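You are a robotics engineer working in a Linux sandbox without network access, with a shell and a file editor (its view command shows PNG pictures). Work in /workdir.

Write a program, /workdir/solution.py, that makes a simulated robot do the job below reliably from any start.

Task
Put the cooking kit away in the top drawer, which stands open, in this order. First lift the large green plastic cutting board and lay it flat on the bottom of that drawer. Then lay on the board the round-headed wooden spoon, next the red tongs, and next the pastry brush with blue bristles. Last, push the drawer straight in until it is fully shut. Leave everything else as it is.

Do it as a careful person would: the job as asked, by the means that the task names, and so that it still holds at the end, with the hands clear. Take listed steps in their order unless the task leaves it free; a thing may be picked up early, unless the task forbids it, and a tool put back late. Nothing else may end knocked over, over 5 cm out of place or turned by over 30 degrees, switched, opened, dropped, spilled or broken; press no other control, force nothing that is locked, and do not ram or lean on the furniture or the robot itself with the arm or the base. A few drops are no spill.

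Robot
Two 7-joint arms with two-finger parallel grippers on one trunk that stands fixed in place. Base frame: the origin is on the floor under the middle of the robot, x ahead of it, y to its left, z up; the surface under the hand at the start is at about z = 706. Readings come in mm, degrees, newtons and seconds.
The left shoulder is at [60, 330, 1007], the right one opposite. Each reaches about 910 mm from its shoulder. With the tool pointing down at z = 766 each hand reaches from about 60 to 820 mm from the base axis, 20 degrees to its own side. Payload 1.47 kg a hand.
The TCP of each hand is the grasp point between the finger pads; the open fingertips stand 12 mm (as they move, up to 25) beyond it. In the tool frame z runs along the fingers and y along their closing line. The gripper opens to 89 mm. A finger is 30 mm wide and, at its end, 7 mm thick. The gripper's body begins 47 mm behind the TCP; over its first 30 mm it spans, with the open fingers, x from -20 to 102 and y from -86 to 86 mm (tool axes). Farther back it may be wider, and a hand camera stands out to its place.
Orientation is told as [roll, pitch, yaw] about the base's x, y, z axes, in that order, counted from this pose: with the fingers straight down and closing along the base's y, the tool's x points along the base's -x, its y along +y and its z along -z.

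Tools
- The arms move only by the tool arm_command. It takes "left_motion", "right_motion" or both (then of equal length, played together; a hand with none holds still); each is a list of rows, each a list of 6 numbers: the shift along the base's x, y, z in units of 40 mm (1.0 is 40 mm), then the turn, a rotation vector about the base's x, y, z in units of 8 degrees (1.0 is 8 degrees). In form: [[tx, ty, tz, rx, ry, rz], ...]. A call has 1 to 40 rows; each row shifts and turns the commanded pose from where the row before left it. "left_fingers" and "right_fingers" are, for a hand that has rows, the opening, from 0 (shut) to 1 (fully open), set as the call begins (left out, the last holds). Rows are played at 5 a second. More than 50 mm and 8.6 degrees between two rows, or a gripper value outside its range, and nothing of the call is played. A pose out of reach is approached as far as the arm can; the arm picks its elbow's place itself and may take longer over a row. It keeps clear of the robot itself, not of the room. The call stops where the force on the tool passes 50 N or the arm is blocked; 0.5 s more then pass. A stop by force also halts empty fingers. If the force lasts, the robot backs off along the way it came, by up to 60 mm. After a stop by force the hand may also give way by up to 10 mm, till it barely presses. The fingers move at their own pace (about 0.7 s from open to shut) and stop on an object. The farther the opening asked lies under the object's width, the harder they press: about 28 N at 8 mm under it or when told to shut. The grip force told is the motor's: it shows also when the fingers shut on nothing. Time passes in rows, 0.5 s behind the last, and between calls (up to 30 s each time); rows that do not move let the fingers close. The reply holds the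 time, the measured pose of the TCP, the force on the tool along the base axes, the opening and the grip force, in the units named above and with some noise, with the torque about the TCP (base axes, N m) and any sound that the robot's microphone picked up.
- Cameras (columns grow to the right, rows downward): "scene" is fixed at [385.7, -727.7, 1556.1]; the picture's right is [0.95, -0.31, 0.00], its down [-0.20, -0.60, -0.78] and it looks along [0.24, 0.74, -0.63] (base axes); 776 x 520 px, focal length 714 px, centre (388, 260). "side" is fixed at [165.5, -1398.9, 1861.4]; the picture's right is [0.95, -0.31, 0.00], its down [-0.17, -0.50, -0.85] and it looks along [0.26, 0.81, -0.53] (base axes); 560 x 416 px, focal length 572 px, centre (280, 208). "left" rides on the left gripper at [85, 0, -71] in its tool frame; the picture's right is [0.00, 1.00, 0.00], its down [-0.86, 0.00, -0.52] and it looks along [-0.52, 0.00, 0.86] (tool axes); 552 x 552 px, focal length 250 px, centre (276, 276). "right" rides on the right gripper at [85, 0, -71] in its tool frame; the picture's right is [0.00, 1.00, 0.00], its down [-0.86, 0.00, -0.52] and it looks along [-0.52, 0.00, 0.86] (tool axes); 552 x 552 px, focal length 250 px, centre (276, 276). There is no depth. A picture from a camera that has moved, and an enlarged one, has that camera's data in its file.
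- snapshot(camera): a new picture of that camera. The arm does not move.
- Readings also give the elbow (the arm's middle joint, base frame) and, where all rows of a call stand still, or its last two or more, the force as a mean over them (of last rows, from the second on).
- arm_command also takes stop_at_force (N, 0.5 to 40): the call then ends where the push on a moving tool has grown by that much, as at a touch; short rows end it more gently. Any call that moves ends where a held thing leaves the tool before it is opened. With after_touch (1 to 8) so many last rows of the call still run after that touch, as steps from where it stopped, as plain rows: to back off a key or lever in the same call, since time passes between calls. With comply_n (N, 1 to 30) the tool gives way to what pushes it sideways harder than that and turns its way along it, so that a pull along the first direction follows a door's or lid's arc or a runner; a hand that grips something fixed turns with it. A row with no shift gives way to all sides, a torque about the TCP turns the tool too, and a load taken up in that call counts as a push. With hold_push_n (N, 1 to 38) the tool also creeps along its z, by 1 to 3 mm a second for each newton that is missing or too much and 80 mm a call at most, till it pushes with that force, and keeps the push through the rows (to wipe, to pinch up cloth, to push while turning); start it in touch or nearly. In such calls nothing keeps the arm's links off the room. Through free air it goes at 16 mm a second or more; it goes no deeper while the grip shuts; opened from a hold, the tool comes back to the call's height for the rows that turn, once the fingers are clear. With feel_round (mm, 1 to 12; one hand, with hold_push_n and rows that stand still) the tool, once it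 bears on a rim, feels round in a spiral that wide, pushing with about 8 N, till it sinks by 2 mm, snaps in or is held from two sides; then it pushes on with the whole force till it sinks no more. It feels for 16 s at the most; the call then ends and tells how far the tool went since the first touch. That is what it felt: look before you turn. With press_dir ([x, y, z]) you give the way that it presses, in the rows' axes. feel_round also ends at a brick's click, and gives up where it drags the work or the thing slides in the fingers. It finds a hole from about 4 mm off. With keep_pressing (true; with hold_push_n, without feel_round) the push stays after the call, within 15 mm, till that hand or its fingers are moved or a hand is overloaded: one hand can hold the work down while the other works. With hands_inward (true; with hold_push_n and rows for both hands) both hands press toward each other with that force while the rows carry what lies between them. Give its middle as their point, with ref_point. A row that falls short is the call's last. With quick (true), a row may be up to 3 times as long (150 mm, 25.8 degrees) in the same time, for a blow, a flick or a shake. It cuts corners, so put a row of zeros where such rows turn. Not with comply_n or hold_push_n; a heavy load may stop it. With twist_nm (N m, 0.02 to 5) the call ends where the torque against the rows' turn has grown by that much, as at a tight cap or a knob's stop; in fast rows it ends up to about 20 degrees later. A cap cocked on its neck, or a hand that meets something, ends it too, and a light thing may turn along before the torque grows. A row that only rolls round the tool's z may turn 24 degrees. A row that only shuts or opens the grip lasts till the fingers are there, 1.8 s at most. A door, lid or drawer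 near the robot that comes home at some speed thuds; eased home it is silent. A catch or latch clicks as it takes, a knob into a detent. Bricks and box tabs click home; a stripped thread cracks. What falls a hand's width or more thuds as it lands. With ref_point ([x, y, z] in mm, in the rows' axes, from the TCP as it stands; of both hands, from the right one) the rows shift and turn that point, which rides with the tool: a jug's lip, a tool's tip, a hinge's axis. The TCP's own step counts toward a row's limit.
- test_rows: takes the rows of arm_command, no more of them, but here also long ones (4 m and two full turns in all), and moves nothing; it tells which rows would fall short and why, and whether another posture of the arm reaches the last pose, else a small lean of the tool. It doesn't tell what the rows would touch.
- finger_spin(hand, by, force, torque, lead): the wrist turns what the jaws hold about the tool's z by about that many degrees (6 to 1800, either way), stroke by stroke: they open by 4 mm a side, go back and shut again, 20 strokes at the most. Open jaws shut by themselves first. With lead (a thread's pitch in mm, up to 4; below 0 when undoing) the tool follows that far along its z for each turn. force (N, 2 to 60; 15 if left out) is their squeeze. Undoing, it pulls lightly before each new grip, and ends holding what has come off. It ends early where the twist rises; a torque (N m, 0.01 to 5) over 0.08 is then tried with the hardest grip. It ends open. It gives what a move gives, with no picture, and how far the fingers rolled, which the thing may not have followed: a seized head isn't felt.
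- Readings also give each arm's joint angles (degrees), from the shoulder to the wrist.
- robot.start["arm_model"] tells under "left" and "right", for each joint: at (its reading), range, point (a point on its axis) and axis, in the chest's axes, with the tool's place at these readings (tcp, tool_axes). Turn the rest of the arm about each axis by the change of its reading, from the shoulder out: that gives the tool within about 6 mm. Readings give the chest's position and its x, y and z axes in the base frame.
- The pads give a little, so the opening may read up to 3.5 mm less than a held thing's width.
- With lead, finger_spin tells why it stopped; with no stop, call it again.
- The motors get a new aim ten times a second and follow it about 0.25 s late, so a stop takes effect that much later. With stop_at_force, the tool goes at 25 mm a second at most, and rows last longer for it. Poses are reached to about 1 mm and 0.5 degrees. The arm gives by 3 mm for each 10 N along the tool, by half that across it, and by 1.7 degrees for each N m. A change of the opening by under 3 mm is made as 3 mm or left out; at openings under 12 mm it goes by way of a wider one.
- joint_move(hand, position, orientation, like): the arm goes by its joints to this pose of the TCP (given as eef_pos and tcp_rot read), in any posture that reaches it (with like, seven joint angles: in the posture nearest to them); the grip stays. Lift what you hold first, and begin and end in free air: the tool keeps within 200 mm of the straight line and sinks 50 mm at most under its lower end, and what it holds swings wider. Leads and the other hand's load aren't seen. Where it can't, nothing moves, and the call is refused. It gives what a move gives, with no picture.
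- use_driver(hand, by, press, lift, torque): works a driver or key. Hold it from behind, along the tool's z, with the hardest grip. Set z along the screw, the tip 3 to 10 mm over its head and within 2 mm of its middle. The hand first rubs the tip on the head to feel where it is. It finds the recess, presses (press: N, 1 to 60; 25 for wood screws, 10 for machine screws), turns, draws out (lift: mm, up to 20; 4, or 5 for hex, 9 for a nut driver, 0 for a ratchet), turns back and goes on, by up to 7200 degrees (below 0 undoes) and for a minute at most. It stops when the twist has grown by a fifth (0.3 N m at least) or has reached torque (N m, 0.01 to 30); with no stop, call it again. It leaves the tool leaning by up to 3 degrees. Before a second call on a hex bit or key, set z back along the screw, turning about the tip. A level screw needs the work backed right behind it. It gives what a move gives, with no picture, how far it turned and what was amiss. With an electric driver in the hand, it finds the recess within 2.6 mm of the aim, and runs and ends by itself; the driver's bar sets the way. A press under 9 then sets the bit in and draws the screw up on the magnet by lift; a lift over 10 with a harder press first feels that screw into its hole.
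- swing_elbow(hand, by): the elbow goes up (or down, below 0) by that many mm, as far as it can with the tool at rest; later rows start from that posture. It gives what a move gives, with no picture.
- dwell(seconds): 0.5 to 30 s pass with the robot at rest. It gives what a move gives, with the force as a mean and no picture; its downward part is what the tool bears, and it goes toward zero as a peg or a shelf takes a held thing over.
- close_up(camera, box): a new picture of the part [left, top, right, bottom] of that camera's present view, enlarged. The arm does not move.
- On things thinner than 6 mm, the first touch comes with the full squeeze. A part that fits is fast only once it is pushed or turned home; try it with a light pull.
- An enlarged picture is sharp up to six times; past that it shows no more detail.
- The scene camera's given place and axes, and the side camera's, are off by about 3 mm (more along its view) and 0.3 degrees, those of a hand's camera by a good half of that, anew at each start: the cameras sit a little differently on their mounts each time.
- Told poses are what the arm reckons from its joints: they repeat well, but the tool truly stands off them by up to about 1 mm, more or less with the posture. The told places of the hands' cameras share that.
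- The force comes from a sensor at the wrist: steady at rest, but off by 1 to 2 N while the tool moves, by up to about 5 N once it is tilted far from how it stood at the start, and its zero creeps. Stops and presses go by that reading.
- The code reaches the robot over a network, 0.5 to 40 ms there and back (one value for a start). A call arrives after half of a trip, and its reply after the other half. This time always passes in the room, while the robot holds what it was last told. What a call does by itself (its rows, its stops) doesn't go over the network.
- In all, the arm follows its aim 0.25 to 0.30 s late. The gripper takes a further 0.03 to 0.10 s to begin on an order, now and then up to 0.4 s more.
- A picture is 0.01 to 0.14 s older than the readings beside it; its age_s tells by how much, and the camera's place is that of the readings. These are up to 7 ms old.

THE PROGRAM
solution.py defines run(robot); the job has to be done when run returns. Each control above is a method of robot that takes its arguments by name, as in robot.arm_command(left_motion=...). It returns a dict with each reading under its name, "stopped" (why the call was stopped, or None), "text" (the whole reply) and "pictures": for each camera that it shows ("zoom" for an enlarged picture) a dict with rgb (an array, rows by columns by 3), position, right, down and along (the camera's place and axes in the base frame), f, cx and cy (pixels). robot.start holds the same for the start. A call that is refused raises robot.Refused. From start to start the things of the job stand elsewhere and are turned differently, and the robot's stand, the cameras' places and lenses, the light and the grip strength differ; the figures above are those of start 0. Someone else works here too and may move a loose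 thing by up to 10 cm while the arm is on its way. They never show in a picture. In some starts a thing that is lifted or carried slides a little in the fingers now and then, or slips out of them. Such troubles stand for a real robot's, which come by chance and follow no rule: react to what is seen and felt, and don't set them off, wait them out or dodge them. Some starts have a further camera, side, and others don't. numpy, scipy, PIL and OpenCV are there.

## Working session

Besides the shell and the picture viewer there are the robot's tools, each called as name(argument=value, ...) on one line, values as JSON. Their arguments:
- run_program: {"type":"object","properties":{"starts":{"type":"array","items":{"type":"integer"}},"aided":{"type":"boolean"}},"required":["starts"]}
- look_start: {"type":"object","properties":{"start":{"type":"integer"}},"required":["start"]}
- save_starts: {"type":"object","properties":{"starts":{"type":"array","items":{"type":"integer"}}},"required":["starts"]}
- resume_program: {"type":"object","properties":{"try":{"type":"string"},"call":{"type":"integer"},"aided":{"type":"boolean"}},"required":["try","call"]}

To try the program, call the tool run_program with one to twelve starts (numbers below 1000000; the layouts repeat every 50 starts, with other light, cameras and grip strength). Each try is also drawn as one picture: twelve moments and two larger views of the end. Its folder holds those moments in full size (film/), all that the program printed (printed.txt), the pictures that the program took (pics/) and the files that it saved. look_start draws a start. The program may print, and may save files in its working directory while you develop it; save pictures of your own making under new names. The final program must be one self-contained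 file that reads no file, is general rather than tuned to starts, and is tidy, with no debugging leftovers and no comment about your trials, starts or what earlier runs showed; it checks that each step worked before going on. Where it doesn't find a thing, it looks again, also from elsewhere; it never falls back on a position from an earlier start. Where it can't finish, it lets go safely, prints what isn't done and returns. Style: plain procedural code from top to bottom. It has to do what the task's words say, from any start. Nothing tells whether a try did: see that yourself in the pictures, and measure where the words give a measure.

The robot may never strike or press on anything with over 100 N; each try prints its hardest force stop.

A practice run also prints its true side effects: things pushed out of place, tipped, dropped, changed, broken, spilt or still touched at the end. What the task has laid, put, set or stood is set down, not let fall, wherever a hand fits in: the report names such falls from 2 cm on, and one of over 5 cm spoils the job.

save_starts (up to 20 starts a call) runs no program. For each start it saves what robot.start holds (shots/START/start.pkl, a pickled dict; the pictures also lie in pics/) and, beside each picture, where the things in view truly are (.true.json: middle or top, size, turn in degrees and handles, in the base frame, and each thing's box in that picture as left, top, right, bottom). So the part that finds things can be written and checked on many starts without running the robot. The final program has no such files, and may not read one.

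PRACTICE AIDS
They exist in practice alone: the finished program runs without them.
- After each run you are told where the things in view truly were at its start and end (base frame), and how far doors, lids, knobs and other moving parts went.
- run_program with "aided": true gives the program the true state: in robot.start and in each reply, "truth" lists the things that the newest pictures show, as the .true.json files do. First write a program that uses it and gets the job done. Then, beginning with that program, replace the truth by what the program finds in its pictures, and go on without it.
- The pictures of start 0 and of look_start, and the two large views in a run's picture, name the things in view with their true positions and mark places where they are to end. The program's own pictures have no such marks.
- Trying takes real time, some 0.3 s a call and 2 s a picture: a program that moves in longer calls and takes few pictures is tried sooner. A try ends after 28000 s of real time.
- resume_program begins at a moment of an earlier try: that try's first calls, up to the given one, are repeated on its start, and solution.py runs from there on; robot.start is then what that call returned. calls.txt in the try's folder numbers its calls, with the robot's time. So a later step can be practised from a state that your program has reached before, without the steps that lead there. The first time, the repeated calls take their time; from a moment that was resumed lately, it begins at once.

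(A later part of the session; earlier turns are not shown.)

```bash
cd /workdir; cat dev/shim.py dev/fake.py dev/t_fetch.py; ls runs/049_start68 runs/049_start88; head -c 9000 runs/049_start68/log.txt
```

```text
# ---- development shim
import builtins
_logf=open('log.txt','w',buffering=1)
def print(*a,**k):
    builtins.print(*a,file=_logf)
    if a and str(a[0]).startswith(('Setback','Not done','!')): builtins.print(*[str(x)[:110] for x in a])
np.set_printoptions(precision=1, suppress=True, linewidth=200)
_N={'board':'plastic board','spoon':'wooden spoon','tongs':'tongs','brush':'pastry brush'}
_truth={}
class _Log:
    def __init__(s,r):
        s._r=r; s.start=r.start; s.Refused=r.Refused; s.n=0
        for t in r.start.get('truth',[]): _truth[t['name']]=t
    def __getattr__(s,k):
        f=getattr(s._r,k)
        def g(**a):
            s.n+=1; r=f(**a)
            if r.get('truth'): 
                for t in r['truth']: _truth[t['name']]=dict(t,n=s.n)
            if 'left_eef_pos' in r and _job.get('arms'):
                h=a.get('hand') or ('left' if 'left_motion' in a else 'right'); j=dict(_job,reading=r); p=tool_pose(j,h)
                print(f"  [{s.n}] {r['clock']:.0f}s {k[:3]} {h[0]}",p[:3,3],f"t{np.degrees(np.arccos(-p[2,2])):.0f} y{bearing(p[:3,2]+0.01*p[:3,0]):.0f}",'F',np.array(r[h+'_force'])@_job['axes'],'w',r[h+'_gripper_width'],r[h+'_gripper_force'],'q',np.round(r[h+'_joint angles']).astype(int),('like '+str(np.round(a['like']).astype(int))) if 'like' in a else '',(r['stopped'] or '')[:150], r['text'][r['text'].find('sound'):][:80] if 'sound' in r['text'] else '')
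            return r
        return g
_job={}
_set_room=set_room
def set_room(job,o,y):
    global _job; _job=job; _set_room(job,o,y)
    t=_truth.get('top linen unit drawer inside')
    if t and 'panel' in job: print('ROOM err',((o-t['top'])@job['axes'])[:2]-[157,0],round(y-t['yaw']-90,2),job['panel'])
_fit=fit_thing
def fit_thing(name,*a,**k):
    pl,sh=_fit(name,*a,**k); t=_truth.get(_N.get(name.split()[-1])); e=''
    if t and pl is not None:
        c=(t['centre']-_job['origin'])@_job['axes']; yaw=t['yaw']-bearing(_job['axes'][:,0])
        d=(pl[:3]-c)@turn('z',yaw)+([10,14,0] if name=='tongs' else 0)
        e=f"err {d[:2]} {wrap(pl[3]-yaw,180 if name=='board' else 360):.1f} true {c} tilt {t['tilt']} z {t['foot_top_z']} @{t.get('n')}"
    print('      see',name,pl,round(sh,2),e); return pl,sh
def _wrap_planner(f):
    def g(job,name,*a,**k):
        import time;t0=time.time();p=f(job,name,*a,**k); n=p and p['takes']
        print('   plan',f.__name__[5:],name,round(time.time()-t0,1),p and (p['hand'],n,round((p['spot']-job['places'][n][:3])@heading(job['places'][n][3])),*([round((p['aim']-job['places'][name][:3])@heading(job['places'][name][3])),round(np.degrees(np.arcsin(-(p['course'][8][:3,:3]@p['tip'])[2]/np.linalg.norm(p['tip']))))] if 'aim' in p else []),round(np.degrees(np.arccos(min(1,-p['course'][2][2,2])))),str(p['goal'][:4]) if f.__name__=='plan_carry' else str((p['course'][9]-p['course'][8] if 'tip' in p else p['course'][3]-p['course'][2])[:2,3]),round(p['total'])));return p
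    return g
plan_carry,plan_drag,plan_rake=map(_wrap_planner,(plan_carry,plan_drag,plan_rake))
_run=run
def run(robot):
    _run(_Log(robot))

def resumed(robot,i,origin,yaw=0.0):
    import pickle
    st=pickle.load(open(f'/workdir/shots/{i}/start.pkl','rb'))
    for k in st:
        if k not in robot.start or k=='pictures': robot.start[k]=st[k]
    job={"robot": robot, "reading": robot.start, "places": {}, "tried": [], "lifted": set(), "done": [], "fixed cameras": ['scene','side']}
    set_room(job,np.array([*origin,0.0]),yaw); job['panel']=-439.0
    return job
def tru(job,name,cam='scene',hand=None):
    r=job['robot'].snapshot(camera=cam); t=_truth[_N[name]]
    c=(t['centre']-job['origin'])@job['axes']
    e=''
    if hand: p=tool_pose(job,hand); e=f"in tool {(c-p[:3,3])@p[:3,:3]}"
    print('   TRUE',name,c,'yaw',round(t['yaw']-bearing(job['axes'][:,0]),1),'tilt',t['tilt'],t['foot_top_z'],t.get('n'),e)
def true_place(job,name):
    job['robot'].snapshot(camera='scene'); t=_truth[_N[name]]
    c=(t['centre']-job['origin'])@job['axes']; yaw=t['yaw']-bearing(job['axes'][:,0])
    if name=='tongs': c=c-turn('z',yaw)@[10,14,0]
    return np.array([c[0],c[1],850 if c[2]>800 else 716.5,yaw,0])
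def true_job(robot):
    job={"robot": robot, "reading": robot.start, "places": {}, "tried": [], "lifted": set(), "done": [], "fixed cameras": ['scene']}
    t=_truth['top linen unit drawer inside']; yaw=t['yaw']+90
    set_room(job,np.array([*t['top'][:2],0.])+157*heading(yaw),yaw); job['panel']=-439.0
    job['pile']=np.array([200,109.])
    return job

def resume_setup(done=('room','board')):
    """patches so that a resumed run goes on after the given steps"""
    import pickle
    g=globals(); run0=g['_run']
    def find_drawer(job):
        job['robot'].snapshot(camera='scene')
        t=_truth['top linen unit drawer inside']; yaw=t['yaw']+90
        job['panel']=-439.0; set_room(job,np.array([*t['top'][:2],0.])+157*heading(yaw),yaw); job['pile']=np.array([200,109.])
        survey(job,look(job,['scene']))
        for s in done[1:]: job['done'].append(s)
        if 'hook' in g: g['hook'](job)
        return True
    def _run(robot):
        st=pickle.load(open('/workdir/shots/0/start.pkl','rb'))
        for k in ('arm_model','chest axes','chest position'): robot.start.setdefault(k,st[k])
        robot.start['pictures']={'scene':None}
        run0(robot)
    g['find_drawer']=find_drawer; g['_run']=_run
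import sys,time; sys.path.insert(0,'/workdir/dev')
import sol; from sol import *; from tr import *; from wire import W
np.set_printoptions(precision=1,suppress=True,linewidth=170)
N={'board':'plastic board','spoon':'wooden spoon','tongs':'tongs','brush':'pastry brush'}
class Rb: pass
def fake(i):
    s=start(i);o,R=W(i);o=o+R[:,0]*157;T=truth(i);y0=np.degrees(np.arctan2(R[1,0],R[0,0]))
    rb=Rb();rb.start=s;job={'robot':rb,'reading':dict(s),'places':{},'tried':[],'lifted':set(),'done':[],'panel':-439.}
    set_room(job,o,y0)
    for n in N:
        t=T[N[n]];c=(t['centre']-o)@R;yaw=t['yaw']-y0
        if n=='tongs': c=c-turn('z',yaw)@[10,14,0]
        job['places'][n]=np.array([c[0],c[1],912 if n=='board' else 850,yaw,0])
    job['pile']=job['places']['board'][:2].copy()
    def trav(job,plan): job['reading'][plan['hand']+'_joint angles']=plan['posture']
    sol.travel=trav
    for h in HANDS: park(job,h)
    return job
def why(job,opt,boxes):
    hand=opt['hand'];arm=job['arms'][hand];body=body_balls(job,hand);C=np.array(opt['course']);ws=np.broadcast_to(opt['opening'],len(C))
    for q in (postures(arm,C[:1])[0] if 'posture' not in opt else [opt['posture']]):
        q=q[None];out=[]
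        for leg in range(len(C)-1):
            worst=[0,999,999,999,999];inf=['']*5
            for s in np.linspace(0,1,12):
                T=between(C[leg:leg+1],C[leg+1:leg+2],s);q=settle(arm,q,T,3)
                P,_,t=arm_at(arm,q);sp=np.minimum(q-arm['range'][:,0],arm['range'][:,1]-q)[0];sp[3]=min(sp[3],q[0,3]-ELBOW_STRAIGHT)
                L,r=link_balls(P);g=hand_balls(ws[leg+1]);c=np.vstack([L[0],carried(t[0],g[:,:3])]);r=np.r_[r,g[:,3]]
                room=box_clearance(c,boxes)-r;b=(ball_clearance(c,body)-r)[4:]
                d=gap_between(t,T)[0][0]
                if d>2: out.append(f'{leg}:miss{d:.0f}')
                elif sp.min()<8: out.append(f'{leg}:J{sp.argmin()+1}')
                elif room.min()<0: out.append(f'{leg}:box b{room.argmin()} {room.min():.0f} {c[room.argmin()]}')
                elif b.min()<0: out.append(f'{leg}:body b{b.argmin()+4} {b.min():.0f}')
                else: continue
                break
        print('      ',q[0],out)
from fake import *
for a in sys.argv[1:]:
    i,n,*pl=a.split(':'); job=fake(int(i)); job['places']['board']=np.array([-130,0,705.5,90.,0])
    for m in UTENSILS[:UTENSILS.index(n)]: job['places'][m]=slots(job,m)[0][0]
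    if pl: job['places'][n]=lying(850,*map(float,pl))
    print(a)
    for k in range(6):
        pl=job['places'][n]
        t=time.time();p,f,_=choose(job,n)
        if not p: print('    NONE')
        if not p: break
        C=p['course'];m=p['takes']
        out=f"   {f.__name__} {p['hand']} {m} x{(p['spot']-job['places'][m][:3])@heading(job['places'][m][3]):.0f} t{np.degrees(np.arccos(-C[2][2,2])):.0f} c{p['total']:.0f} {time.time()-t:.0f}s"
        if f is plan_carry: new=p['goal']
        elif f is plan_drag: pull=(C[3]-C[2])[:3,3]; new=trail(pl,p['spot'],pull,180)[-1]; out+=f' pull {pull}'
        else:
            pull=(C[9]-C[8])[:3,3]; tip=carried(C[8],p['tip'][None])[0]; sp=p['aim']; out+=f' aim {(sp-pl[:3])@heading(pl[3]):.0f}'; b=np.linalg.norm((sp-tip)[:2]); out+=f' behind {b:.0f} goal {p["goal"][:4]}'; new=trail(pl,sp,pull*(1-(b-12)/np.linalg.norm(pull)),120)[-1]
            d=C[8][:3,:3]@p['tip']; out+=f" tip {tip} pull {pull} pitch {np.degrees(np.arcsin(-d[2]/np.linalg.norm(d))):.0f} tilt {np.degrees(np.arccos(-C[8][2,2])):.0f} xz {C[8][2,0]:.2f}"
        if f is plan_rake: job['places'][m]=p['goal']
        print(out,'->',new[:4],flush=True); job['places'][n]=new
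        if new[2]<800: break
runs/049_start68:
calls.txt
film
film.png
log.txt
pics
printed.txt
solution.py

runs/049_start88:
calls.txt
film
film.png
log.txt
pics
printed.txt
solution.py
  [1] 3s joi l [ 329.8  390.3 1237.1] t35 y-10 F [-0.2  0.3  0.1] w 88.8 0.0 q [-10 -56  -8 126   8  78 -25] like [-10 -56  -8 126   8  78 -25]  
  [2] 6s joi r [ 330.3 -390.5 1237.6] t35 y10 F [-0.1  0.1  0.1] w 88.8 0.0 q [ -8 -57  -8 127   8  78 -24] like [-10 -56  -8 126   8  78 -25]  
ROOM err [ 0.2 -1. ] 0.05 -440.0
Done: find the drawer.
      see board [203.2 108.5 912.   90.2   0. ] 0.98 err [1.2 3.3] 0.3 true [199.9 109.7 917. ] tilt 1 z [907.0, 926.0] @7
      see spoon [413.1 -26.3 850.  103.2   0. ] 1.0 err [-0.6 -3.2] 0.3 true [409.8 -26.5 858. ] tilt 0 z [850.0, 866.0] @7
      see tongs [ 158.2 -176.2  850.  -176.4    0. ] 0.87 err [-2.4  2.8] -0.3 true [ 146.7 -188.2  865. ] tilt 0 z [850.0, 880.0] @7
      see brush [ 125.1 -243.4  850.    -0.     0. ] 0.92 err [5.5 6.9] 0.0 true [ 119.6 -250.2  857. ] tilt 4 z [849.0, 864.0] @7
  [8] 16s joi l [ 112.   119.4 1060.3] t30 y-20 F [-0.5  0.1  0.2] w 88.8 0.1 q [20 40  0 56  0 54  0] like [20 40  0 56  0 54  0]  
      see board [201.4 107.5 912.  -90.    0. ] 0.96 err [2.2 1.5] 0.1 true [199.9 109.7 917. ] tilt 1 z [907.0, 926.0] @10
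      see spoon [411.9 -25.9 850.  102.7   0. ] 0.99 err [ 0.1 -2.2] -0.2 true [409.8 -26.5 858. ] tilt 0 z [850.0, 866.0] @10
      see tongs [ 157.3 -175.3  850.  -176.4    0. ] 0.92 err [-1.5  1.8] -0.4 true [ 146.7 -188.2  865. ] tilt 0 z [850.0, 880.0] @10
      see brush [ 124.4 -251.6  850.     0.3    0. ] 0.97 err [ 4.8 -1.3] 0.3 true [ 119.6 -250.2  857. ] tilt 4 z [849.0, 864.0] @10
  [11] 21s joi l [ -39.1  106.9 1059.7] t60 y-1 F [-0.6  0.5  0.6] w 88.8 0.1 q [ 30   5  -2 115 -82  25   7] like [ 30   5  -2 115 -82  25   7]  
  [12] 23s arm l [  7.3 108.  920.3] t86 y-1 F [-0.6  0.6  0.7] w 29.7 0.2 q [  34   28   -1  116 -140   57   68]   
  [13] 26s arm l [ 62.7 107.5 914.7] t86 y-1 F [-0.3  0.1  0.7] w 29.7 0.1 q [  31   36   -2  104 -142   52   67]   
  [14] 27s arm l [ 62.6 107.4 915.8] t89 y0 F [0.9 1.1 0.8] w 11.2 27.8 q [  31   37   -2  104 -142   56   69]   
  [15] 29s arm l [ 62.1 106.9 916.2] t89 y0 F [-0.2  1.3  0.8] w 11.2 27.7 q [  31   37   -2  104 -142   56   69]   
  [16] 31s arm l [  6.5 108.1 917.3] t89 y-1 F [1.4 0.8 0. ] w 11.2 27.8 q [  34   30   -1  117 -141   62   70]   
  [17] 32s arm l [  6.  107.8 915.9] t86 y-1 F [-0.5  0.3  0.9] w 30.0 0.2 q [  33   29    0  116 -140   57   68]   
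  [18] 35s arm l [ 57.3 108.1 914.1] t86 y-0 F [-0.4  0.3  0.5] w 29.7 0.0 q [  30   35   -1  105 -141   52   67]   
  [19] 36s arm l [ 57.2 107.4 914.9] t90 y-0 F [-0.7  2.2  0.9] w 11.2 28.0 q [  31   37   -1  106 -143   58   70]   
  [20] 37s arm l [ 57.2 106.8 915.1] t90 y-0 F [-0.5  2.5  0.9] w 11.2 27.9 q [  31   37   -1  106 -143   58   70]   
      see board [146.9 106.  912.  -90.3   0. ] 0.98 err [1.7 4. ] -0.2 true [142.9 107.8 916. ] tilt 1 z [907.0, 926.0] @23
  [24] 41s arm l [ 56.5 107.3 954.4] t88 y-1 F [-0.4  0.4 -9.5] w 11.2 27.6 q [  30   31   -1  106 -142   51   65]   
  [25] 48s arm l [-190.5    0.5  892.6] t51 y-0 F [-0.5  0.6 -9.4] w 11.2 28.0 q [ 41  13  11 125 -85  40  31]   
  [26] 50s arm l [-191.1   -0.   848.5] t51 y-0 F [-0.1  0.3 -7.8] w 10.9 28.0 q [ 44  19   8 124 -91  40  38]  stopped in row 11 (left hand): the force on the tool changed by as much as was asked; the commanded pose now lies on the row's line, as far along as t 
  [27] 52s arm l [-186.9    0.3  852.1] t50 y-1 F [-1.2  0.1 -4.4] w 22.4 1.7 q [ 43  19   8 124 -90  39  37]   
  [28] 53s arm l [-192.6   -0.6  878.1] t51 y-1 F [-0.8  0.  -4.1] w 59.1 1.2 q [ 43  15   9 125 -87  39  33]   
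  [29] 57s arm l [-255.7   -0.4  758.5] t50 y-1 F [-1.1  0.2 -3.8] w 59.1 1.2 q [ 49  28  10 128 -99  46  56]   
  [30] 61s arm l [-263.5   -0.4  742.8] t26 y-1 F [-0.4  0.5  0.6] w 58.4 0.0 q [ 36  28  15 125 -71  27  23]   
  [31] 64s arm l [-274.9    0.6 1060. ] t22 y-2 F [0.1 0.3 0.4] w 58.4 0.0 q [ 25  -6  29 112 -17  61 -29]   
  [32] 66s joi l [-340.4  440.5 1237.2] t35 y-10 F [-0.5  0.6  0.5] w 58.4 0.0 q [ -9 -57  -8 127   8  78 -25] like [-10 -56  -8 126   8  78 -25]  
  [33] 68s arm l [-340.2  440.4 1237. ] t35 y-10 F [-0.5  0.4  0.3] w 88.4 0.1 q [ -9 -57  -8 127   8  78 -25]   
  [34] 71s joi r [-198.7  -15.9 1060.7] t30 y33 F [ 0.1  0.4 -0.5] w 88.8 0.0 q [ 31 -19   1 132   1  37  -1] like [ 33 -19   0 132   0  37   0]  
      see board [-139.9    4.5  705.5   89.8    0. ] 0.99 err [-2.5 -0.7] -0.1 true [-139.2    2.   711. ] tilt 0 z [705.0, 716.0] @36
      see spoon [412.9 -27.4 850.  102.9   0. ] 0.99 err [-1.6 -2.8] -0.0 true [409.8 -26.5 858. ] tilt 0 z [850.0, 866.0] @36
      see tongs [ 157.6 -174.3  850.  -176.9    0. ] 0.84 err [-1.9  0.9] -0.8 true [ 146.7 -188.2  865. ] tilt 0 z [850.0, 880.0] @36
      see brush [ 125.8 -250.8  850.    -1.3    0. ] 0.85 err [ 6.2 -0.5] -1.3 true [ 119.6 -250.2  857. ] tilt 4 z [849.0, 864.0] @36
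Done: lay the board in the drawer.
      see board [-134.2   -0.9  705.5   90.     0. ] 0.67 err [2.9 5. ] 0.0 true [-139.2    2.   711. ] tilt 0 z [705.0, 716.0] @38
      see spoon [413.4 -26.6 850.  103.1   0. ] 1.0 err [-0.9 -3.5] 0.1 true [409.8 -26.5 858. ] tilt 0 z [850.0, 866.0] @38
      see tongs [ 158.4 -176.2  850.  -176.4    0. ] 0.88 err [-2.5  2.8] -0.4 true [ 146.7 -188.2  865. ] tilt 0 z [850.0, 880.0] @38
      see brush [ 125.  -243.4  850.    -0.     0. ] 0.92 err [5.4 6.9] 0.0 true [ 119.6 -250.2  857. ] tilt 4 z [849.0, 864.0] @38
   plan carry spoon 0.4 None
   plan drag spoon 0.1 None
   plan rake spoon 9.5 ('right', 'tongs', 125, -88, 43, 60, '[-151.    0.]', -118)
  [39] 91s joi r [   4.3 -182.9 1060.2] t60 y3 F [ 0.1  0.3 -0.3] w 88.8 0.1 q [-37   6  40 116 -99   2  96] like [-38   6  42 116 -99   2  95]  
  [40] 92s arm r [   5.7 -181.6  952.3] t60 y3 F [ 0.4  0.5 -0.2] w 88.8 0.0 q [ -38   19   47  117 -138   15  129]   
      see board [-143.     2.4  705.5   90.2    0. ] 0.3 err [-0.4 -3.8] 0.3 true [-139.2    2.   711. ] tilt 0 z [705.0, 716.0] @42
      see spoon [408.4 -22.8 850.  101.1   0. ] 0.72 err [4.  0.5] -1.9 true [409.8 -26.5 858. ] tilt 0 z [850.0, 866.0] @42
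      see tongs [ 157.6 -171.6  850.  -176.3    0. ] 0.86 err [-2.  -1.9] -0.2 true [ 146.7 -188.2  865. ] tilt 0 z [850.0, 880.0] @42
      see brush [ 123.3 -248.6  850.    -0.1    0. ] 0.95 err [3.7 1.6] -0.0 true [ 119.6 -250.2  857. ] tilt 4 z [849.0, 864.0] @42
   plan rake spoon 24.7 ('right', 'tongs', 125, -113, 43, 60, '[-151.    0.]', -121)
  [43] 107s arm r [  23.7 -180.5  911.6] t60 y3 F [ 0.   0.3 -0.1] w 88.8 0.0 q [ -36   28   46  114 -142   20  128]   
  [44] 109s arm r [  25.  -179.8  881.3] t60 y4 F [-0.2  0.4 -0.4] w 88.8 0.0 q [ -36   32   47  115 -147   24  130]   
  [45] 111s arm r [  25.7 -180.4  869.6] t60 y4 F [-0.1  0.5  0.7] w 88.8 0.7 q [ -36   34   47  115 -149   26  131]  stopped in row 9 (right hand): the force on the tool changed by as much as was asked; the commanded pose now lies on the row's line, as far along as t 
  [46] 112s arm r [  24.  -179.5  875.9] t60 y4 F [-0.3  0.5 -0.4] w 87.1 0.2 q [ -36   33   47  115 -148   25  131]   
      see tongs [ 163.4 -171.1  850.  -176.2    0. ] 0.79 err [-7.9 -2. ] -0.2 true [ 146.7 -188.2  865. ] tilt 0 z [850.0, 880.0] @49
  [50] 120s arm r [  23.9 -179.4  876.4] t60 y4 F [-0.5  0.1 -0.8] w 6.9 12.6 q [ -36   33   47  115 -148   25  130]   
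  [51] 122s arm r [  23.8 -179.6  876.5] t60 y4 F [-0.2  0.7 -0.4] w 10.9 2.4 q [ -36   33   47  115 -148   25  130]   
  [52] 124s arm r [  23.8 -179.6  876.4] t60 y4 F [-0.1  0.3 -0.5] w 6.9 16.3 q [ -36   33   47  115 -148   25  130]   
  [53] 126s arm r [  24.8 -180.7  927. ] t60 y4 F [-0.3  0.4 -1.7] w 6.9 16.7 q [ -37   26   47  114 -140   19  126]   
  [54] 135s arm r [ 160.8 -142.5 1112.5] t70 y15 F [-0.1  0.5 -1.8] w 6.9 16.5 q [ -6  32  23  90  13 -10 125]   
  [55] 137s arm r [ 268.6 -127.8 1077.5] t70 y15 F [-0.1  0.6 -2.1] w 6.9 16.4 q [  6  62  10  42  12   7 128]   
  [56] 140s arm r [ 268.4 -126.8 1041.2] t70 y16 F [ 0.1  0.3 -1.4] w 6.9 16.4 q [  6  64  13  45  13   2 125]  stopped in row 12 (right hand): the force on the tool changed by as much as was asked; the commanded pose now lies on the row's line, as far along as  
  [57] 146s arm r [ 116.7 -127.1 1041.4] t70 y16 F [-0.2  0.5 -1.9] w 6.9 16.4 q [-12  32  32 105  14 -24 122]   
  [58] 148s arm r [ 117.2 -125.9 1078. ] t70 y16 F [ 0.   0.4 -1.9] w 6.9 17.1 q [-12  28  32 104  16 -19 122]   
  [59] 156s arm r [  68.3   46.9 1012.4] t60 y26 F [-0.3  0.2 -1. ] w 6.9 16.4 q [ 24  31  -6  94 -57 -10  56]   
  [60] 158s arm r [ 80.3  51.4 989.7] t60 y26 F [ 0.   0.5 -1.8] w 6.9 16.4 q [ 27  36 -10  91 -56 -12  57]   
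  [61] 161s arm r [ 81.3  50.4 951.9] t60 y26 F [ 0.   0.3 -1.6] w 6.9 15.7 q [ 35  41 -23  91 -50 -19  57]   
  [62] 163s arm r [ 80.8  50.5 937.6] t60 y25 F [0.2 0.5 0. ] w 6.9 16.2 q [ 39  44 -28  92 -45 -22  56]  stopped in row 7 (right hand): the force on the tool changed by as much as was asked; the commanded pose now lies on the row's line, as far along as t 
  [63] 166s arm r [ 80.6  49.7 93
```

```bash
cd /workdir; awk '/Done: lay the spoon/{f=1} f' runs/049_start68/log.txt | cut -c1-190 | head -90
```

```text
Done: lay the spoon on the board.
      see board [-134.2   -0.7  705.5   89.9    0. ] 0.67 err [3.8 4.9] -0.0 true [-139.2    3.   711. ] tilt 0 z [705.0, 716.0] @153
      see spoon [-80.7   6.9 716.5  90.2   0. ] 1.0 err [-1.1 -3.5] 0.2 true [-84.2   8.  724. ] tilt 13 z [711.0, 737.0] @153
      see tongs [ 200.3  104.5  912.  -153.9    0. ] 0.91 err [0.5 2.1] 0.2 true [196.9  89.7 923. ] tilt 2 z [903.0, 942.0] @153
      see brush [ 125.  -243.5  850.     0.     0. ] 0.91 err [5.4 6.8] 0.1 true [ 119.6 -250.2  857. ] tilt 4 z [849.0, 864.0] @153
   plan carry tongs 1.5 ('right', 'tongs', 95, 30, '[-166.1    3.1  716.5   89.9]', 46)
  [154] 334s joi r [  -7.2    4.7 1059.7] t30 y26 F [-0.  -0.2 -1.2] w 88.4 0.1 q [ 42  16 -20  94   9  41  -7] like [ 44  17 -22  94  10  41  -7]  
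  [155] 336s arm r [ 110.1   60.5 1019.4] t30 y26 F [ 0.1 -0.3 -1.1] w 88.4 0.1 q [ 32  51 -15  45  15  55  -6]   
      see board [-133.6   -0.9  705.5   90.     0. ] 0.63 err [3.9 5.6] 0.0 true [-139.2    3.   711. ] tilt 0 z [705.0, 716.0] @157
      see spoon [-86.3  10.4 716.5  90.8   0. ] 0.47 err [2.5 2.1] 0.8 true [-84.2   8.  724. ] tilt 13 z [711.0, 737.0] @157
      see tongs [ 199.8  109.6  912.  -154.     0. ] 0.87 err [-1.3 -2.6] 0.1 true [196.9  89.7 923. ] tilt 2 z [903.0, 942.0] @157
      see brush [ 122.4 -249.7  850.     1.5    0. ] 0.81 err [2.8 0.5] 1.6 true [ 119.6 -250.2  857. ] tilt 4 z [849.0, 864.0] @157
   plan carry tongs 1.2 ('right', 'tongs', 95, 30, '[-159.6   -0.9  716.5   90. ]', 47)
  [158] 342s arm r [116.8  70.1 976.9] t30 y26 F [-0.1 -0.1 -1.1] w 83.5 0.1 q [ 32  54 -14  48  15  50  -6]   
  [159] 344s arm r [117.2  69.  946.5] t30 y25 F [ 0.2 -0.1 -1. ] w 83.5 0.1 q [ 33  55 -14  51  15  46  -6]   
  [160] 346s arm r [117.8  69.2 928.6] t30 y25 F [-0.5 -0.4  2.5] w 84.2 1.7 q [ 33  55 -14  53  15  43  -7]   
  [161] 349s arm r [117.2  69.2 935.5] t30 y27 F [-0.1 -0.1 -0.8] w 83.5 0.1 q [ 32  55 -14  52  16  44  -7]   
      see tongs [ 198.4  108.5  912.  -153.8    0. ] 0.73 err [ 1.3 -2.7] 0.2 true [197.9  89.7 923. ] tilt 2 z [903.0, 942.0] @164
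  [165] 353s arm r [117.2  68.4 938.3] t30 y26 F [ 0.2 -1.2  2.7] w 9.2 28.2 q [ 32  54 -14  53  15  44  -7]   
  [166] 354s arm r [116.7  69.5 954.5] t30 y27 F [ 0.1 -0.2 -2.3] w 9.2 27.9 q [ 32  54 -13  50  15  48  -7]   
  [167] 358s arm r [-231.5   69.7  957.7] t30 y25 F [ 0.4 -0.3 -2.3] w 9.2 27.4 q [ 68  -6 -24 136 -30  24  42]   
  [168] 363s arm r [-159.    91.4  789.3] t30 y-90 F [-0.  -0.1 -2.4] w 9.2 27.9 q [ 62  55 -23  69  -2  80 135]   
  [169] 365s arm r [-159.7   90.1  760.6] t30 y-90 F [ 0.2 -0.2 -2.2] w 9.2 27.9 q [ 61  58 -23  69  -2  78 135]   
  [170] 367s arm r [-159.7   90.2  746.5] t31 y-90 F [ 0.3 -0.1 -0.9] w 9.2 27.7 q [ 61  59 -22  68  -2  77 136]  stopped in row 8 (right hand): the force on the tool changed by as much as w
  [171] 369s arm r [-159.7   90.4  746.3] t30 y-90 F [-0.  -0.4 -1.2] w 83.2 0.0 q [ 61  59 -22  68  -2  77 136]   
  [172] 370s arm r [-159.9   89.8  782.5] t30 y-90 F [ 0.1 -0.4 -1.4] w 83.2 0.0 q [ 61  56 -23  69  -2  80 135]   
  [173] 371s arm r [-159.7   91.5  849.7] t30 y-90 F [-0.  -0.3 -1.4] w 83.2 0.1 q [ 62  51 -24  66  -3  87 133]   
  [174] 373s arm r [-159.6   91.3  850.6] t30 y-90 F [ 0.1 -0.4 -1.2] w 88.8 0.1 q [ 62  50 -24  66  -3  87 133]   
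      see board [-138.1    5.5  705.5   89.9    0. ] 0.62 err [-3.4  1. ] -0.0 true [-139.2    2.   711. ] tilt 0 z [705.0, 716.0] @176
      see spoon [-82.1   9.8 716.5  90.1   0. ] 1.0 err [ 1.8 -1.1] 0.2 true [-83.2   8.  724. ] tilt 13 z [711.0, 737.0] @176
      see tongs [-159.    -6.   716.5   90.1    0. ] 0.85 err [-4.  -1.2] 0.1 true [-174.2    8.1  731. ] tilt 0 z [716.0, 746.0] @176
      see brush [ 125.4 -252.1  850.     0.1    0. ] 0.96 err [ 5.8 -1.9] 0.2 true [ 119.6 -250.2  857. ] tilt 4 z [849.0, 864.0] @176
  [177] 378s arm r [-247.1   -5.3 1059.4] t30 y-90 F [-0.  -0.4 -1.3] w 88.8 0.1 q [ 72  14 -28  87 -15 101 133]   
Done: lay the tongs on the board.
      see board [ -74.6  -59.2  705.5 -179.9    0. ] 0.4 err [61.1 64.6] -89.9 true [-139.2    2.   711. ] tilt 0 z [705.0, 716.0] @179
      see spoon [-80.7   6.9 716.5  90.2   0. ] 1.0 err [-1.1 -2.5] 0.2 true [-83.2   8.  724. ] tilt 13 z [711.0, 737.0] @179
      see tongs [-156.8   -3.1  716.5   90.1    0. ] 0.87 err [-1.2 -3.3] 0.1 true [-174.2    8.1  731. ] tilt 0 z [716.0, 746.0] @179
      see brush [ 125.  -243.5  850.     0.     0. ] 0.91 err [5.4 6.7] 0.1 true [ 119.6 -250.2  857. ] tilt 4 z [849.0, 864.0] @179
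   plan carry brush 2.1 ('right', 'brush', 10, 30, '[  70.  -240.   850.     0.1]', -1)
  [180] 386s joi r [  -4.  -258.2 1059.7] t30 y-0 F [ 0.1  0.2 -1. ] w 88.8 0.1 q [-47   6  51 109 -10  38   9] like [-51   7  55 109 -11  38   9]  
  [181] 388s arm r [ 125.9 -251.9  956.9] t30 y0 F [-0.1 -0.1 -0.5] w 88.8 0.2 q [-24  40  36  81 -36  38  22]   
      see board [ -73.6  -59.7  705.5 -180.     0. ] 0.4 err [61.7 65.6] -90.0 true [-139.2    2.   711. ] tilt 0 z [705.0, 716.0] @183
      see spoon [-80.2   4.9 716.5  90.3   0. ] 1.0 err [-3.1 -3. ] 0.4 true [-83.2   8.  724. ] tilt 13 z [711.0, 737.0] @183
      see tongs [-156.2   -5.5  716.5   90.1    0. ] 0.79 err [-3.5 -4. ] 0.1 true [-174.2    8.1  731. ] tilt 0 z [716.0, 746.0] @183
      see brush [ 121.5 -247.7  850.     0.3    0. ] 0.99 err [1.9 2.6] 0.3 true [ 119.6 -250.2  857. ] tilt 4 z [849.0, 864.0] @183
   plan carry brush 0.7 ('right', 'brush', 10, 30, '[  70.  -240.   850.     0.3]', 2)
  [184] 393s arm r [ 132.  -247.7  916. ] t30 y1 F [ 0.1 -0.2 -0.9] w 39.3 0.0 q [-23  44  34  81 -40  34  25]   
  [185] 395s arm r [ 131.7 -247.6  883.5] t30 y-0 F [-0.  -0.3 -1.1] w 39.3 0.0 q [-21  46  31  83 -42  31  28]   
  [186] 396s arm r [ 131.9 -247.7  879.2] t30 y-0 F [-0.2 -0.2 -0.4] w 39.3 0.0 q [-21  46  31  83 -42  30  28]  stopped in row 6 (right hand): the force on the tool changed by as much as wa
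  [187] 397s arm r [ 131.8 -247.7  880.2] t30 y1 F [-0.1 -0.1 -1.3] w 39.3 0.1 q [-22  46  32  83 -41  31  26]   
      see brush [ 185.7 -180.8  850.     6.2    0. ] 0.94 err [5.2 1.9] 0.2 true [ 180.7 -183.3  856. ] tilt 0 z [850.0, 861.0] @190
Setback: the brush has moved.
  [191] 401s arm r [ 131.6 -248.1  940.7] t30 y1 F [ 0.2 -0.2 -1. ] w 39.3 0.2 q [-23  42  35  80 -37  37  23]   
  [192] 402s arm r [   2.5 -253.4 1060.8] t30 y1 F [ 0.2 -0.  -1.1] w 39.3 0.0 q [-44   8  49 107 -11  39  10]   
      see board [ -74.6  -59.4  705.5 -180.     0. ] 0.4 err [61.3 64.6] -89.9 true [-139.2    2.   711. ] tilt 0 z [705.0, 716.0] @194
      see spoon [-80.7   6.6 716.5  90.2   0. ] 1.0 err [-1.3 -2.4] 0.2 true [-83.2   8.  724. ] tilt 13 z [711.0, 737.0] @194
      see tongs [-156.9   -3.   716.5   90.1    0. ] 0.87 err [-1.1 -3.3] 0.1 true [-174.2    8.1  731. ] tilt 0 z [716.0, 746.0] @194
      see brush [ 186.6 -178.1  850.     4.2    0. ] 0.87 err [6.4 4.6] -1.8 true [ 180.7 -183.3  856. ] tilt 0 z [850.0, 861.0] @194
   plan carry brush 1.5 ('right', 'brush', -20, 30, '[  70.  -210.   850.     6.2]', -5)
  [195] 408s joi r [  27.5 -200.5 1060.3] t30 y6 F [ 0.2 -0.3 -0.7] w 39.3 0.1 q [-42  18  56  99 -24  42  16] like [-42  18  56  99 -24  42  16]  
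  [196] 410s arm r [ 156.5 -183.7  957.9] t30 y7 F [ 0.1 -0.  -0.1] w 88.8 0.0 q [-17  49  39  67 -40  45  20]   
      see board [-73.6 -59.8 705.5  -0.    0. ] 0.4 err [61.7 65.6] -90.0 true [-139.2    2.   711. ] tilt 0 z [705.0, 716.0] @198
      see spoon [-80.2   4.8 716.5  90.3   0. ] 1.0 err [-3.2 -2.9] 0.4 true [-83.2   8.  724. ] tilt 13 z [711.0, 737.0] @198
      see tongs [-156.2   -3.9  716.5   90.2    0. ] 0.8 err [-1.9 -4. ] 0.2 true [-174.2    8.1  731. ] tilt 0 z [716.0, 746.0] @198
      see brush [ 182.9 -180.6  850.     5.7    0. ] 0.97 err [2.5 2.4] -0.3 true [ 180.7 -183.3  856. ] tilt 0 z [850.0, 861.0] @198
   plan carry brush 0.6 ('right', 'brush', -20, 30, '[  70.  -210.   850.     5.7]', -2)
  [199] 415s arm r [ 163.  -183.1  913.5] t30 y6 F [ 0.2 -0.2 -1. ] w 35.6 0.0 q [-15  53  36  67 -42  41  22]   
  [200] 416s arm r [ 164.1 -182.8  884.1] t30 y6 F [ 0.1 -0.4 -0.9] w 35.6 0.0 q [-15  55  36  68 -45  38  24]   
  [201] 418s arm r [ 163.7 -182.1  879.7] t30 y6 F [ 0.3 -0.3  0. ] w 35.6 0.0 q [-15  55  36  68 -45  38  25]  stopped in row 7 (right hand): the force on the tool changed by as much as was
  [202] 419s arm r [ 163.  -182.8  880.6] t30 y6 F [ 0.3  0.1 -0.9] w 35.6 0.0 q [-15  55  36  69 -45  38  24]   
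      see brush [ 183.9 -181.   850.     6.1    0. ] 0.92 err [3.4 1.9] 0.2 true [ 180.7 -183.3  856. ] tilt 0 z [850.0, 861.0] @205
  [206] 423s arm r [ 163.4 -183.2  880.7] t30 y5 F [ 0.2 -0.2 -0.8] w 16.8 27.5 q [-15  55  36  69 -45  37  24]   
  [207] 424s arm r [ 163.5 -182.7  895.7] t30 y6 F [-0.  -0.2 -1.6] w 16.8 27.9 q [-15  54  37  68 -44  39  24]   
  [208] 425s arm r [ 135.1 -189.4  896.2] t30 y5 F [ 0.4 -0.2 -1.5] w 16.8 28.1 q [-19  48  37  79 -45  35  26]   
  [209] 426s arm r [  51.  -211.9  895.8] t30 y6 F [ 0.4 -0.2 -1.1] w 16.8 27.4 q [-31  33  40 105 -45  24  30]   
  [210] 427s arm r [  50.  -212.   894.2] t30 y5 F [ 0.2 -0.  -1.2] w 16.8 27.6 q [-30  32  40 105 -46  24  32]   
  [211] 429s arm r [  51.2 -212.   880.4] t30 y5 F [ 0.4 -0.  -0.3] w 16.8 27.8 q [-29  34  37 105 -47  22  33]  stopped in row 8 (right hand): the force on the tool changed by as much as wa
  [212] 431s arm r [  51.1 -212.4  880.2] t30 y6 F [ 0.   0.1 -0.8] w 36.0 0.1 q [-29  34  38 105 -46  22  32]   
  [213] 432s arm r [  50.4 -211.9  915.5] t30 y6 F [-0.  -0.2 -1.2] w 36.0 0.2 q [-32  31  42 105 -42  26  28]   
  [214] 434s arm r [  50.1 -212.   955.7] t30 y6 F [ 0.5 -0.1 -1. ] w 36.0 0.0 q [-35  28  46 103 -36  31  24]   
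  [215] 435s arm r [  50.2 -211.8  955.9] t30 y6 F [ 0.3  0.2 -0.9] w 88.4 0.0 q [-35  28  46 103 -36  31  24]   
      see board [-73.6 -56.1 705.5   0.2   0. ] 0.38 err [58.1 65.7] -89.7 true [-139.2    2.   711. ] tilt 0 z [705.0, 716.0] @217
      see spoon [-85.8  10.2 716.5  90.5   0. ] 0.6 err [2.2 2.6] 0.6 true [-83.2   8.  724. ] tilt 13 z [711.0, 737.0] @217
      see tongs [-157.2   -0.9  716.5   92.1    0. ] 0.61 err [ 1.1 -2.9] 2.2 true [-174.2    8.1  731. ] tilt 0 z [716.0, 746.0] @217
      see brush [  71.  -208.6  850.     5.1    0. ] 0.97 err [2.4 1.3] 0.2 true [  68.6 -210.2  856. ] tilt 0 z [850.0, 861.0] @217
  [218] 440s arm r [ -10.1 -218.9 1058.4] t30 y6 F [-0.  -0.1 -0.9] w 88.4 0.0 q [-56   7  64 110 -11  38   8]   
      see board [-74.7 -59.4 705.5  -0.    0. ] 0.38 err [61.4 64.5] -90.0 true [-139.2    2.   711. ] tilt 0 z [705.0, 716.0] @220
      see spoon [-80.7   6.6 716.5  90.2   0. ] 1.0 err [-1.3 -2.4] 0.2 true [-83.2   8.  724. ] tilt 13 z [711.0, 737.0] @220
      see tongs [-156.8   -3.2  716.5   90.1    0. ] 0.88 err [-1.2 -3.4] 0.1 true [-174.2    8.1  731. ] tilt 0 z [716.0, 746.0] @220
      see brush [  73.  -205.8  850.     3.4    0. ] 0.8 err [4.7 4. ] -1.5 true [  68.6 -210.2  856. ] tilt 0 z [850.0, 861.0] @220
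```

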